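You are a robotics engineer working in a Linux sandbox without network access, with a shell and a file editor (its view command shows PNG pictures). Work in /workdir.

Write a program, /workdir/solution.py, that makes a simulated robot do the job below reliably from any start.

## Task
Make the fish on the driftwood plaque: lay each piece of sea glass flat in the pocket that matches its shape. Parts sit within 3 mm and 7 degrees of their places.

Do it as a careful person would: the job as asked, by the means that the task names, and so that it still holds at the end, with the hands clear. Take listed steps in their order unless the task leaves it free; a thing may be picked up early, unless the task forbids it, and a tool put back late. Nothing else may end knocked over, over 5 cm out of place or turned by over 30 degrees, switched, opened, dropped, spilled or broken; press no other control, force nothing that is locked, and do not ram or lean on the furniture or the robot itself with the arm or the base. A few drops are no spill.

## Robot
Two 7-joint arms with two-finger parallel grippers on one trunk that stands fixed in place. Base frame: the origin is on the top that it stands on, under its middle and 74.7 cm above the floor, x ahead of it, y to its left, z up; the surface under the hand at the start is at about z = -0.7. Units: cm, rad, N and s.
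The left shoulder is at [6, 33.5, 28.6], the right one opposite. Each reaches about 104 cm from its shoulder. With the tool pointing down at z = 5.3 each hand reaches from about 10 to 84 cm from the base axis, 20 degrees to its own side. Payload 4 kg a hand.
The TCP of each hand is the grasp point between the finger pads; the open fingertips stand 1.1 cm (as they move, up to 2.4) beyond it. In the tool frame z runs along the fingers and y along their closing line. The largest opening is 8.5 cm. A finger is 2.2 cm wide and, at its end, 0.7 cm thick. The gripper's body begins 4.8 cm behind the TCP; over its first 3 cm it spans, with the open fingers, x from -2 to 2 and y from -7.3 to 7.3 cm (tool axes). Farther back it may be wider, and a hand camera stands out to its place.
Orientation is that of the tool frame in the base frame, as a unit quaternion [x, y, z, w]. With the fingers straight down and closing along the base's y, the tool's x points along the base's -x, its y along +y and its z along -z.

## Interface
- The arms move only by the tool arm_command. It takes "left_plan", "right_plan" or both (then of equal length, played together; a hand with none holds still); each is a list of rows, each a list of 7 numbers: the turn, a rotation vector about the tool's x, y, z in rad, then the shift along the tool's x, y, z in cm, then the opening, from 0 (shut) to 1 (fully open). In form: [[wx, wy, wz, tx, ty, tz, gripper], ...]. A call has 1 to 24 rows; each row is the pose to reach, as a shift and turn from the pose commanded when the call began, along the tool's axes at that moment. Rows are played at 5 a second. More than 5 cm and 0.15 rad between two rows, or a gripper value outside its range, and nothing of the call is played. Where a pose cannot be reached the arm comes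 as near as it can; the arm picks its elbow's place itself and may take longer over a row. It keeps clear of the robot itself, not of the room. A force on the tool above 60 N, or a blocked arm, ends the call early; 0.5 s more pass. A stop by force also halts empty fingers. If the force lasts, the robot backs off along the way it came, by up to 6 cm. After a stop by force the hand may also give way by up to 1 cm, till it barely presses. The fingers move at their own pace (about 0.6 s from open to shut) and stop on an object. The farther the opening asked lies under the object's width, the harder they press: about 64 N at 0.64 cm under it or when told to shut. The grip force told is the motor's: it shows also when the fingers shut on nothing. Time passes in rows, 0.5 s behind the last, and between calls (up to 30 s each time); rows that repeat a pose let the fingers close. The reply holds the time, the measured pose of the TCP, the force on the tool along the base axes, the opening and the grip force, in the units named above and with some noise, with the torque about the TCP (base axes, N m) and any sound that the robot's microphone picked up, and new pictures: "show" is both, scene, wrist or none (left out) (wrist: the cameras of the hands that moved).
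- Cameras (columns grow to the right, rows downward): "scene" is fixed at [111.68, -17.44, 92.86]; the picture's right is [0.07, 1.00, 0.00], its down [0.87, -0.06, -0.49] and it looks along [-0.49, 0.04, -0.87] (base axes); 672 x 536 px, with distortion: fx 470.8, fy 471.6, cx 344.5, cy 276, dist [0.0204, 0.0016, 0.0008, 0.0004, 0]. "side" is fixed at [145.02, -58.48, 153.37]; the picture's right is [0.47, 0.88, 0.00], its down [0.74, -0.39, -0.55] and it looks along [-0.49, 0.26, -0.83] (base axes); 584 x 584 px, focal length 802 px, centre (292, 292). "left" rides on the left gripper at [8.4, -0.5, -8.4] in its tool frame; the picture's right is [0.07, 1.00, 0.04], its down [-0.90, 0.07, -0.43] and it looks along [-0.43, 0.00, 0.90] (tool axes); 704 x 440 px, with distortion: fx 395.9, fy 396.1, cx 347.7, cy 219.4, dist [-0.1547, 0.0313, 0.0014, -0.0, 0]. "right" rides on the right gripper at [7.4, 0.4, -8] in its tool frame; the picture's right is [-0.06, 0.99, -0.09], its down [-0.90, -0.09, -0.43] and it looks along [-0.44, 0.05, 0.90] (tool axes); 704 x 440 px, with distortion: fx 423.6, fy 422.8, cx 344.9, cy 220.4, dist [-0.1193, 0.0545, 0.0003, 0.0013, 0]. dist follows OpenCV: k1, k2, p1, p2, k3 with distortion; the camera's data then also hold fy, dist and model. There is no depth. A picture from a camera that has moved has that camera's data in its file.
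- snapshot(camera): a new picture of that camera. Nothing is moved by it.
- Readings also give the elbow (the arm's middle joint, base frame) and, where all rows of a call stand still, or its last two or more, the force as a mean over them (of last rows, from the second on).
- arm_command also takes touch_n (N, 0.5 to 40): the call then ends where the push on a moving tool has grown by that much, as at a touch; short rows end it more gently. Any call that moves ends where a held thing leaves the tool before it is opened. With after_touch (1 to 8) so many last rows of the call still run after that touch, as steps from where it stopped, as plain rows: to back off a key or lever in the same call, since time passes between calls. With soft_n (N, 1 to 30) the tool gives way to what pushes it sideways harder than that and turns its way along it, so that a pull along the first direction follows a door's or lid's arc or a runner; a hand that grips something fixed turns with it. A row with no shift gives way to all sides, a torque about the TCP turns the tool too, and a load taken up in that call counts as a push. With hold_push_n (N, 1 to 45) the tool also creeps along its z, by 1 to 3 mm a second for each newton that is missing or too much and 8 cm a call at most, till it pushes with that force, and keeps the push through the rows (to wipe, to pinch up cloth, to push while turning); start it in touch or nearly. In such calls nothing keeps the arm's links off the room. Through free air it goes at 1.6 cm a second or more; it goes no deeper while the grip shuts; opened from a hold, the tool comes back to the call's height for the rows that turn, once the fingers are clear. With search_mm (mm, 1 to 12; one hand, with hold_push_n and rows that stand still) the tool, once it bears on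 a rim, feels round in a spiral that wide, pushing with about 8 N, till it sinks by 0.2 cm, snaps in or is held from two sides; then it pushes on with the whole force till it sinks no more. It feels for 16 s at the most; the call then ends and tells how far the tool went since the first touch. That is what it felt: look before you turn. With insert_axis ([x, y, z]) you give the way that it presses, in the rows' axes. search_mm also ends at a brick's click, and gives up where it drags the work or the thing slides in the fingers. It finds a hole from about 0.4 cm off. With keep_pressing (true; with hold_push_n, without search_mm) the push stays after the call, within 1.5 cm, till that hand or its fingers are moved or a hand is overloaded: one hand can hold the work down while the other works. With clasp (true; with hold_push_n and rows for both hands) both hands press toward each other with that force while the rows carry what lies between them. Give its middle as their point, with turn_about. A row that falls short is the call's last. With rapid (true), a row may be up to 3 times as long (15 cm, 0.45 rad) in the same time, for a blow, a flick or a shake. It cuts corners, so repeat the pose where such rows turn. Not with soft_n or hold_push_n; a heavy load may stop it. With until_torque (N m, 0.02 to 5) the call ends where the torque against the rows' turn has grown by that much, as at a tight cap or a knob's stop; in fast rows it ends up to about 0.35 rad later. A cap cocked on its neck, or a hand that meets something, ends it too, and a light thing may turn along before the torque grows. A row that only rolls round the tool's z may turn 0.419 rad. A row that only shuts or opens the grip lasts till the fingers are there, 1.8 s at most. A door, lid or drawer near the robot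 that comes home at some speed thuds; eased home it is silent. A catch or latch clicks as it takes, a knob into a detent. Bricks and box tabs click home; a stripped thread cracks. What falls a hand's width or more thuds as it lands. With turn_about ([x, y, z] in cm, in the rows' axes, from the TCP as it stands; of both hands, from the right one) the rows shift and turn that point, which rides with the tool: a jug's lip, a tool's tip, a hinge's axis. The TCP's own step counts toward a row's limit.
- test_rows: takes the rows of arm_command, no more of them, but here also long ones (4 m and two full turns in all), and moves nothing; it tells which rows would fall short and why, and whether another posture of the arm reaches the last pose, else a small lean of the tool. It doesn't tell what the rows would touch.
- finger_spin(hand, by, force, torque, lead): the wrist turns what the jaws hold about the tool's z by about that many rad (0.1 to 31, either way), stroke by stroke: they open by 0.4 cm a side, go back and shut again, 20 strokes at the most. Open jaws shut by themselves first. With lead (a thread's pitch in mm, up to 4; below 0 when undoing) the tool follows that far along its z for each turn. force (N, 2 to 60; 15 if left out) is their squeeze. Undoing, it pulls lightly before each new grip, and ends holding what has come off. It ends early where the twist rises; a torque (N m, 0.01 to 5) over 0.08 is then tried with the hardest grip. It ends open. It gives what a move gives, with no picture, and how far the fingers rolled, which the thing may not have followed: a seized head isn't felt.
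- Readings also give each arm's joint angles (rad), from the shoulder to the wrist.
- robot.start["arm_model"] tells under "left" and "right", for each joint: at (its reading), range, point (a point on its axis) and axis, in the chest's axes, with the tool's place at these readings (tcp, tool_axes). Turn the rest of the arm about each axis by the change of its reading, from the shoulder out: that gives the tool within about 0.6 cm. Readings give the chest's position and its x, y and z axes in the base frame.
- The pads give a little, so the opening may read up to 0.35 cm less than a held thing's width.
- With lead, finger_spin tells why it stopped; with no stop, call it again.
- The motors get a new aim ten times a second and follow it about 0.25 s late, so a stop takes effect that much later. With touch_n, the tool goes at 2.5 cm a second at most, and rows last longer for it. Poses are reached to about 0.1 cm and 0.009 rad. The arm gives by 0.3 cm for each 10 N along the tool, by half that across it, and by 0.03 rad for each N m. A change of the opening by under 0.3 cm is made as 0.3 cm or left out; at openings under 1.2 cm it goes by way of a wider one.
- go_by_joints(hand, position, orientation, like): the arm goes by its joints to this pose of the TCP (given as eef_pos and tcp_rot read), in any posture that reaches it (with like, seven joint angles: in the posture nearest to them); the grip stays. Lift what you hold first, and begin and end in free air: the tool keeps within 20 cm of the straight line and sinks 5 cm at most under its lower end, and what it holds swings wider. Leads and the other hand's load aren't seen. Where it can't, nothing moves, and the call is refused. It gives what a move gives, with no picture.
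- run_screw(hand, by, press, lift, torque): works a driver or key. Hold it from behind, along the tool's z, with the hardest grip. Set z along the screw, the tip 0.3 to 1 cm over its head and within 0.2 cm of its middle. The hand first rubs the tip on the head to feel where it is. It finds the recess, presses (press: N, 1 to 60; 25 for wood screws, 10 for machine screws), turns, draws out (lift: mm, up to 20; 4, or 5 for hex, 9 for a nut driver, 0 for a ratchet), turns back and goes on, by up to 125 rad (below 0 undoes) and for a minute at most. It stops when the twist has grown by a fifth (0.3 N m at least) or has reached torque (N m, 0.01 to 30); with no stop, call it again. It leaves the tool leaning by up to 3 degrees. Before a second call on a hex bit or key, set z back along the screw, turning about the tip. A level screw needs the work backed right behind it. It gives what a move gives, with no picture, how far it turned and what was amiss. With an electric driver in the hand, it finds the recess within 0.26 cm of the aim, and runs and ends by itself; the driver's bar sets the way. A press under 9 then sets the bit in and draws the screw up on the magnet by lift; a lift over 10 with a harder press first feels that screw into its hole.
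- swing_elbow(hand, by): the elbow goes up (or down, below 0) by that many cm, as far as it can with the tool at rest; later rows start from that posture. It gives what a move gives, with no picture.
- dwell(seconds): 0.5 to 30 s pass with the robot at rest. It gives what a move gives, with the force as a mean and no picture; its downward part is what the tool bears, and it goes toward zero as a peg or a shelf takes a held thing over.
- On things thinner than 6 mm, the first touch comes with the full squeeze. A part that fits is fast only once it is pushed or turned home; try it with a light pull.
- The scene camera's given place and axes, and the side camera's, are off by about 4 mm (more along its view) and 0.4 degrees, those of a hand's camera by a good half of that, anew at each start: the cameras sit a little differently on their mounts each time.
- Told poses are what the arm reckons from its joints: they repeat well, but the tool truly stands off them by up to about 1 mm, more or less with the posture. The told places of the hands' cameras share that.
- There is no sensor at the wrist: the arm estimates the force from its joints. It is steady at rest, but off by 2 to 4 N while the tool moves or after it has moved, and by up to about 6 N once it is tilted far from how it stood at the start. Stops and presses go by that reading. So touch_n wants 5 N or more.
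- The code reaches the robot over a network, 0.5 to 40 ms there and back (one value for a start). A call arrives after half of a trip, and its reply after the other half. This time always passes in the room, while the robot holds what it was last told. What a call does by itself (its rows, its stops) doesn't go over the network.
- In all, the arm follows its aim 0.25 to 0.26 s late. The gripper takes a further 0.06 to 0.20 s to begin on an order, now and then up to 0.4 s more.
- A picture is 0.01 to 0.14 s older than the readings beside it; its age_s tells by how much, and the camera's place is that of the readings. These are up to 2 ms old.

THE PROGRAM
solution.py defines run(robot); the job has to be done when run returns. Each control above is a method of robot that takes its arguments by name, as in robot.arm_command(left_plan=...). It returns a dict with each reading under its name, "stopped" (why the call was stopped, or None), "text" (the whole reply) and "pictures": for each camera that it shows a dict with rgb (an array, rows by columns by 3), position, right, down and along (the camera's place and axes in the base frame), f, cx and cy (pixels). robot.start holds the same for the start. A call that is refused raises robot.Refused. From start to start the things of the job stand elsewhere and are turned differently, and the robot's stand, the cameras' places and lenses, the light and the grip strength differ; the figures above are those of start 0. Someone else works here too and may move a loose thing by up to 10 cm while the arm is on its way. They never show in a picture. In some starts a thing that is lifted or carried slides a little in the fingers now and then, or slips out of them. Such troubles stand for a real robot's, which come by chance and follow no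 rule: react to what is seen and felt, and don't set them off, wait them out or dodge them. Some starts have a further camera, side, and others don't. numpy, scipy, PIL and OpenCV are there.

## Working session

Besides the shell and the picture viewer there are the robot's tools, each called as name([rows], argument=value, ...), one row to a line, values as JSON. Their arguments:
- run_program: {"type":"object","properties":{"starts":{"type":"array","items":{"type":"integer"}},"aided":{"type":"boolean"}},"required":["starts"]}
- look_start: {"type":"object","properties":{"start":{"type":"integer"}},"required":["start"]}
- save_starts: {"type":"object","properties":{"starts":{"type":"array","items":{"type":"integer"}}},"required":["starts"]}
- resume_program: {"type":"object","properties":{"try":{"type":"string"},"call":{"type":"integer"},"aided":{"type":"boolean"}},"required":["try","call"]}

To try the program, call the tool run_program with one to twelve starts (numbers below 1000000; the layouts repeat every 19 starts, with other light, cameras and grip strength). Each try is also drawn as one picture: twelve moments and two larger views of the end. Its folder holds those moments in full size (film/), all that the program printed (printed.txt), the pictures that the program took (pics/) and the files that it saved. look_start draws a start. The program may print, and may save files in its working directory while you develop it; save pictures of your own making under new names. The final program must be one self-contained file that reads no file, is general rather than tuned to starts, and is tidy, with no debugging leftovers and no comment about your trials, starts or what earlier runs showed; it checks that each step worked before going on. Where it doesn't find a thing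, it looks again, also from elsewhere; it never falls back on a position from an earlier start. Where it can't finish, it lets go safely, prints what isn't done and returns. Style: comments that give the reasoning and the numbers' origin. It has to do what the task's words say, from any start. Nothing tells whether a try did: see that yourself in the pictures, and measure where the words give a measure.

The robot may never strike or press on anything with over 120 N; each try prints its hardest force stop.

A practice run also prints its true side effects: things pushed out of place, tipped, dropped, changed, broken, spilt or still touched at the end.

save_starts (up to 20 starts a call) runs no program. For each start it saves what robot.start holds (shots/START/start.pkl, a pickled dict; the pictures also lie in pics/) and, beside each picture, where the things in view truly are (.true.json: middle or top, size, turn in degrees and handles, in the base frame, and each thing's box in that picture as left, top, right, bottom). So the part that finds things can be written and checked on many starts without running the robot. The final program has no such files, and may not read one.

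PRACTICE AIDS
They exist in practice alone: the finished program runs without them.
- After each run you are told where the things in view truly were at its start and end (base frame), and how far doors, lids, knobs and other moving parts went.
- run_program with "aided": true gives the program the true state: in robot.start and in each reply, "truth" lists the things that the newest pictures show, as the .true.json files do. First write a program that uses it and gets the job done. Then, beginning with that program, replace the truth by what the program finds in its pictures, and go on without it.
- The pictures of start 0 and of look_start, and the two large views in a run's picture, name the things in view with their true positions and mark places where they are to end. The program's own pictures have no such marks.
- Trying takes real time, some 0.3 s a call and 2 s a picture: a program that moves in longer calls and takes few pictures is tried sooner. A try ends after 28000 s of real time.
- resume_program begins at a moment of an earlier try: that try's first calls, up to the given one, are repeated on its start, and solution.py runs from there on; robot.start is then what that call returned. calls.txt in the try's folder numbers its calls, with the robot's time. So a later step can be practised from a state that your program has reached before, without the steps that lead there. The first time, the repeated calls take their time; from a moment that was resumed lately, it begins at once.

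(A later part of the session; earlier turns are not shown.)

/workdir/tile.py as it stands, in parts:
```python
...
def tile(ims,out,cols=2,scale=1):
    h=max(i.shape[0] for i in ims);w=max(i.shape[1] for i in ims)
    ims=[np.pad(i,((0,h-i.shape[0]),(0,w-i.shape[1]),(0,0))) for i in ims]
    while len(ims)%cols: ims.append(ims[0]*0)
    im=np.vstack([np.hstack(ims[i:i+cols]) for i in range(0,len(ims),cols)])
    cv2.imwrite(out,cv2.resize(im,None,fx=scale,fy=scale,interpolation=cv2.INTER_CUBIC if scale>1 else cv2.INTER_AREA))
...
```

```bash
cd /workdir && cat src/kin0.py && cat tv.py && cat tr.py && cat tile.py && cat src/exp1.py
```

```text
import numpy as np, pickle, time
from scipy.spatial.transform import Rotation as Rot
X_AXIS, Y_AXIS, Z_AXIS = np.eye(3)
def turn(axis, angle):
    k = np.cross(np.eye(3), axis / np.linalg.norm(axis))
    angle = np.asarray(angle, float)[..., None, None]
    return np.eye(3) + np.sin(angle) * k + (1 - np.cos(angle)) * (k @ k)
def wrap(a): return (a + np.pi) % (2 * np.pi) - np.pi
def down(yaw, pitch=0., roll=0.):
    return turn(Z_AXIS, yaw) @ np.diag([-1., 1, -1]) @ turn(Y_AXIS, pitch) @ turn(X_AXIS, roll)
class Chain:
    def __init__(self, model, chest, axes):
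        self.low, self.high = np.array(model["range"]).T
        self.points = chest + np.array(model["point"]) @ axes
        self.axes = np.array(model["axis"]) @ axes
        self.tcp = chest + np.array(model["tcp"]) @ axes
        self.rot = (np.array(model["tool_axes"]) @ axes).T
        self.tcp, self.rot, self.points, self.axes = (a[0] for a in self.forward(-np.array([model["at"]])))
        self.sign = np.sign(self.axes[:, 1] + self.axes[:, 2])
        self.upper, self.fore, self.hand = np.diff([*self.points[[1, 3, 5], 2], self.tcp[2]])
        self.shoulder = np.append(self.points[0, :2], self.points[1, 2])
    def forward(self, q):
        rot, shift = np.tile(np.eye(3), (len(q), 1, 1)), np.zeros((len(q), 3))
        points, axes = [], []
        for i in range(7):
            points.append(rot @ self.points[i] + shift)
            axes.append(rot @ self.axes[i])
            rot = rot @ turn(self.axes[i], q[:, i])
            shift = points[-1] - rot @ self.points[i]
        return rot @ self.tcp + shift, rot @ self.rot, np.stack(points, 1), np.stack(axes, 1)
    def inverse(self, pos, rot, swivel=0.):
        aim = pos - self.hand * rot[:, :, 2] - self.shoulder
        t3 = np.broadcast_to(swivel, len(pos))
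        for _ in range(5):
            c4 = ((aim ** 2).sum(1) - self.upper ** 2 - self.fore ** 2) / (2 * self.upper * self.fore)
            t4 = np.arccos(np.clip(c4, -1, 1))
            vx, vy, vz = self.fore * np.sin(t4) * np.cos(t3), self.fore * np.sin(t4) * np.sin(t3), self.upper + self.fore * np.cos(t4)
            out = np.sqrt(np.maximum(aim[:, 0] ** 2 + aim[:, 1] ** 2 - vy ** 2, 0))
            t2 = np.arctan2(out, aim[:, 2]) - np.arctan2(vx, vz)
            t1 = np.arctan2(aim[:, 1], aim[:, 0]) - np.arctan2(vy, out)
            arm = turn(Z_AXIS, t1) @ turn(Y_AXIS, t2) @ turn(Z_AXIS, t3) @ turn(Y_AXIS, t4)
            w = arm.transpose(0, 2, 1) @ rot @ self.rot.T
            t5, t7 = np.arctan2(w[:, 1, 2], w[:, 0, 2]), np.arctan2(w[:, 2, 1], -w[:, 2, 0])
            t6 = np.arccos(np.clip(w[:, 2, 2], -1, 1))
            flip = np.abs(t5) > np.pi / 2
            q = wrap(np.stack([t1, t2, t3, t4, t5 + np.pi * flip, np.where(flip, -t6, t6), t7 + np.pi * flip], 1)) * self.sign
            miss = pos - self.forward(q)[0]
            aim = aim + miss
        return q, (np.linalg.norm(miss, axis=1) < .1) & ((q > self.low + .05) & (q < self.high - .05)).all(1)
import pickle,time,json,tr,sys
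exec(open('src/a_head.py').read()+open('src/b_view.py').read())
SZ=np.array([[4.8,5.097],[3.192,5.892],[3.251,5.971],[3.32,5.484],[4.083,3.802],[4.82,4.699],[4.418,4.147],[5.224,2.96],[4.004,2.854],[3.643,3.055]])
for s in range(20):
    d=pickle.load(open(f'shots/{s}/start.pkl','rb'));T=tr.truth(s);pq=[t for t in T if 'plaque' in t['name']][0];k=pq['size'][0]/32
    for cn in d['pictures']:
        G=[t for t in json.load(open(f'shots/{s}/pics/000_{cn}.true.json'))['things'] if 'glass' in t['name']]
        if len(G)==10:break
    V={c:View(p) for c,p in d['pictures'].items()};t0=time.time()
    sc,pose,scale=search_plaque([V['scene']],np.array([35,0,1.5]),45,[.94,1,1.06],range(10))
    print(s,'%.2f'%sc,(pose[:2,3]-pq['centre'][:2]).round(1),'%.0f %.3f t%.1f'%(np.degrees(yaw_of(pose))-pq['yaw'],scale/k,time.time()-t0))
    shapes=[Shape(i,k) for i in range(10)];z=pq['foot_top_z'][0]
    for cn in('scene','left','right'):
        t0=time.time();out=[];fp=[]
        for hue,o in tinted_blobs(V[cn],z+.7):
            c=V[cn].on_plane(centroid(o[0]),z+.7)[0]
            if abs(c[1])>70 or (abs(apply(np.linalg.inv(pose),c)[:2])<PLAQUE_HALF*k).all():continue
            p=recognise(V[cn],hue,o,shapes,z);dd=[length(p.pose[:3,3]-g['centre']) for g in G];i=np.argmin(dd)
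            if dd[i]<2.5: out.append('%d%s:%.0f'%(i,'' if i==p.shape.index and abs(wrap(yaw_of(p.pose)-np.radians(G[i]['yaw'])))<.2 else 'X',p.agreement*100))
            else: fp.append('(%.0f,%.0f):%.0f'%(*p.pose[:2,3],p.agreement*100))
        print('    ',cn,len(out),*sorted(out),'FP',*fp,'t%.1f'%(time.time()-t0))
import json,glob,numpy as np
def truth(s):
    T={}
    for f in glob.glob(f'shots/{s}/pics/*.true.json'):
        for t in json.load(open(f))['things']:
            T[(t['name'],tuple(t.get('centre',t.get('top',[0]))))]=t
    return list(T.values())
if __name__=='__main__':
  import sys
  for s in map(int,sys.argv[1:]):
    print('---',s)
    for t in truth(s):
        c=t['centre']
        print('  ',t['name'][:9],c,t['size'],t['yaw'],t['tilt'],t['foot_top_z'],'dL %.0f dR %.0f'%(np.hypot(c[0]-6,c[1]-33),np.hypot(c[0]-6,c[1]+33)), {k:v for k,v in t.items() if k not in('name','centre','size','yaw','tilt','foot_top_z','box')} or '')
import sys,cv2,numpy as np
def tile(ims,out,cols=2,scale=1):
    h=max(i.shape[0] for i in ims);w=max(i.shape[1] for i in ims)
    ims=[np.pad(i,((0,h-i.shape[0]),(0,w-i.shape[1]),(0,0))) for i in ims]
    while len(ims)%cols: ims.append(ims[0]*0)
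    im=np.vstack([np.hstack(ims[i:i+cols]) for i in range(0,len(ims),cols)])
    cv2.imwrite(out,cv2.resize(im,None,fx=scale,fy=scale,interpolation=cv2.INTER_CUBIC if scale>1 else cv2.INTER_AREA))
if __name__=='__main__':
    ims=[]
    for f in sys.argv[4:]:
        im=cv2.imread(f);cv2.putText(im,f.split('/')[-1],(5,15),0,.5,(0,0,255));ims.append(im)
    tile(ims,sys.argv[1],int(sys.argv[2]),float(sys.argv[3]))
def run(robot):
    st=robot.start; log=[st]
    ch={h:Chain(st['arm_model'][h],np.array(st['chest position']),np.array(st['chest axes'])) for h in('left','right')}
    T=st['truth']
    def pose(h): return np.array(st[h+'_eef_pos']),Rot.from_quat(st[h+'_tcp_rot']).as_matrix()
    def rows(h,p,R,g,step=4):
        p0,R0=pose(h)
        d=R0.T@(np.array(p)-p0);w=Rot.from_matrix(R0.T@R).as_rotvec()
        n=int(max(np.linalg.norm(d)/step,np.linalg.norm(w)/.14))+1
        return [list(w*k/n)+list(d*k/n)+[g] for k in range(1,n+1)]
    def err(h,p,R):
        p0,R0=pose(h);return (p0-p).round(2),Rot.from_matrix(R0@R.T).as_rotvec().round(3)
    def move(h,p,R,g=1,step=4,**kw):
        nonlocal st
        st=robot.arm_command(**{h+'_plan':rows(h,p,R,g,step)},**kw);log.append(st)
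        print('move',st['t'],st['stopped'],st[h+'_eef_pos'],*err(h,p,R),st[h+'_contact_force'],st[h+'_finger_gap'])
    def go(h,p,R,pic=False):
        nonlocal st
        q,ok=ch[h].inverse(np.array([p],float),R[None]);t=time.time();t0=st['t'];q0=np.array(st[h+'_joint angles'])
        try: st=robot.go_by_joints(hand=h,position=list(map(float,p)),orientation=Rot.from_matrix(R).as_quat().tolist(),like=q[0].tolist())
        except robot.Refused as e: print('refused',p,ok,e);return
        qq=np.array(st[h+'_joint angles'])
        print('go',h,ok,'%.1f %.1f dq %.2f'%(time.time()-t,st['t']-t0,abs(qq-q0).max()),st['stopped'],(qq-q[0]).round(2),*err(h,p,R),(ch[h].forward(qq[None])[0][0]-pose(h)[0]).round(2),st['text'].split('t: ')[0][:100])
        if pic:
            t=time.time();st=robot.arm_command(**{h+'_plan':[[0,0,0,0,0,0,1]]},show='wrist');log.append(st);print('   pic %.1f'%(time.time()-t),*err(h,p,R),list(st['pictures']))
    pl=np.array([t for t in T if 'plaque' in t['name']][0]['centre'])
    for h,o,s in(('right','left',1),('left','right',-1)):
        go(o,[36,s*36,35],down(0))
        go(h,pl+[0,0,22],down(0))
        for yaw,pitch,dx,dy,z in[(0,.45,5,0,22),(0,0,2,6,12),(0,.3,6,-6,10),(1.5,0,0,0,16),(-1.5,0,0,0,16),(3.1,0,0,0,16),(3.1,.4,0,6,10),(1.5,.45,2,-3,10),(-1.5,.45,2,3,10)]:
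            go(h,pl+[dx,dy,z],down(yaw,pitch),True)
        for t in T:
            c=np.array(t['centre'])
            if 'glass' in t['name'] and 28<np.linalg.norm(c[:2]-ch[h].shoulder[:2])<69 and np.linalg.norm(c[:2]-ch[o].shoulder[:2])>30:
                for yaw,z in((0,6),(1.6,9),(-2.5,6)): 
                    if c[0]>20 or yaw: go(h,c+[0,0,z],down(yaw),True)
        go(h,pl+[0,0,22],down(0))
    h='left'
    go(h,[48,20,6],down(0))
    for g in(1,.75,.5,.25,0):
        move(h,[48,20,3],down(0),g,show='wrist');move(h,[48,20,3],down(0),g,show='wrist');move(h,[48,20,0],down(0),g,step=.2,touch_n=6);move(h,[48,20,3],down(0),g)
    go('right',[30,-55,35],down(0))
    for yaw in(np.pi/2,np.pi,-np.pi/2):
        go(h,[26,-13,12],down(yaw))
        go(h,[20,-18,7],down(yaw))
        for tgt in([6,-33,3],[0,0,3],[-10,-10,3]):
            print(yaw,tgt,robot.test_rows(left_plan=rows(h,tgt,down(yaw),.6,step=1.4))['text'][:700])
    pickle.dump(log,open('log.pkl','wb'))
```

View /workdir/start0/pics/000_scene.png

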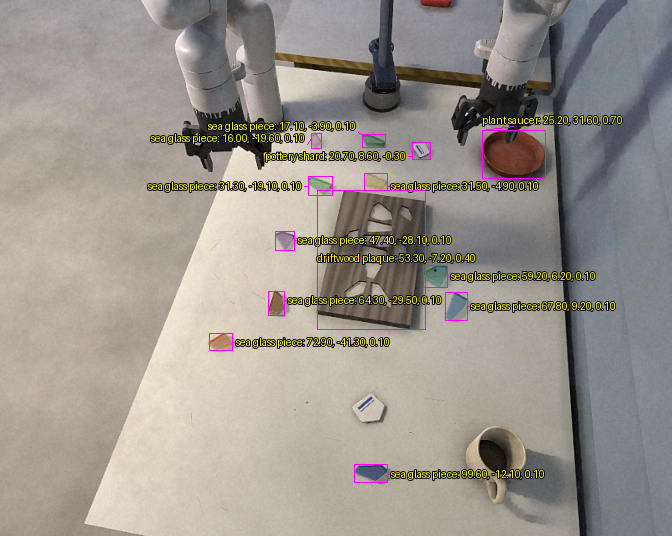

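```bash
cd /workdir && python3 - <<'E'
import cv2,numpy as np
from tile import tile
ims=[]
for s in range(1,10):
    im=cv2.imread(f'shots/{s}/pics/000_scene.png');cv2.putText(im,str(s),(5,30),0,1,(0,0,255),2);ims.append(im)
tile(ims,'v/a.png',3,0.9)
ims=[]
for s in range(10,19):
    im=cv2.imread(f'shots/{s}/pics/000_scene.png');cv2.putText(im,str(s),(5,30),0,1,(0,0,255),2);ims.append(im)
tile(ims,'v/b.png',3,0.9)
E
ls shots/*/pics | head -30; for s in $(seq 0 19); do ls shots/$s/pics | grep -c side.png; done | tr '\n' ' '
```

```text
shots/0/pics:
000_left.json
000_left.png
000_left.true.json
000_right.json
000_right.png
000_right.true.json
000_scene.json
000_scene.png
000_scene.true.json
000_side.json
000_side.png
000_side.true.json

shots/1/pics:
000_left.json
000_left.png
000_left.true.json
000_right.json
000_right.png
000_right.true.json
000_scene.json
000_scene.png
000_scene.true.json
000_side.json
000_side.png
000_side.true.json

shots/10/pics:
000_left.json
1 1 1 1 1 1 1 1 1 1 1 1 1 1 1 1 1 1 1 1 
```

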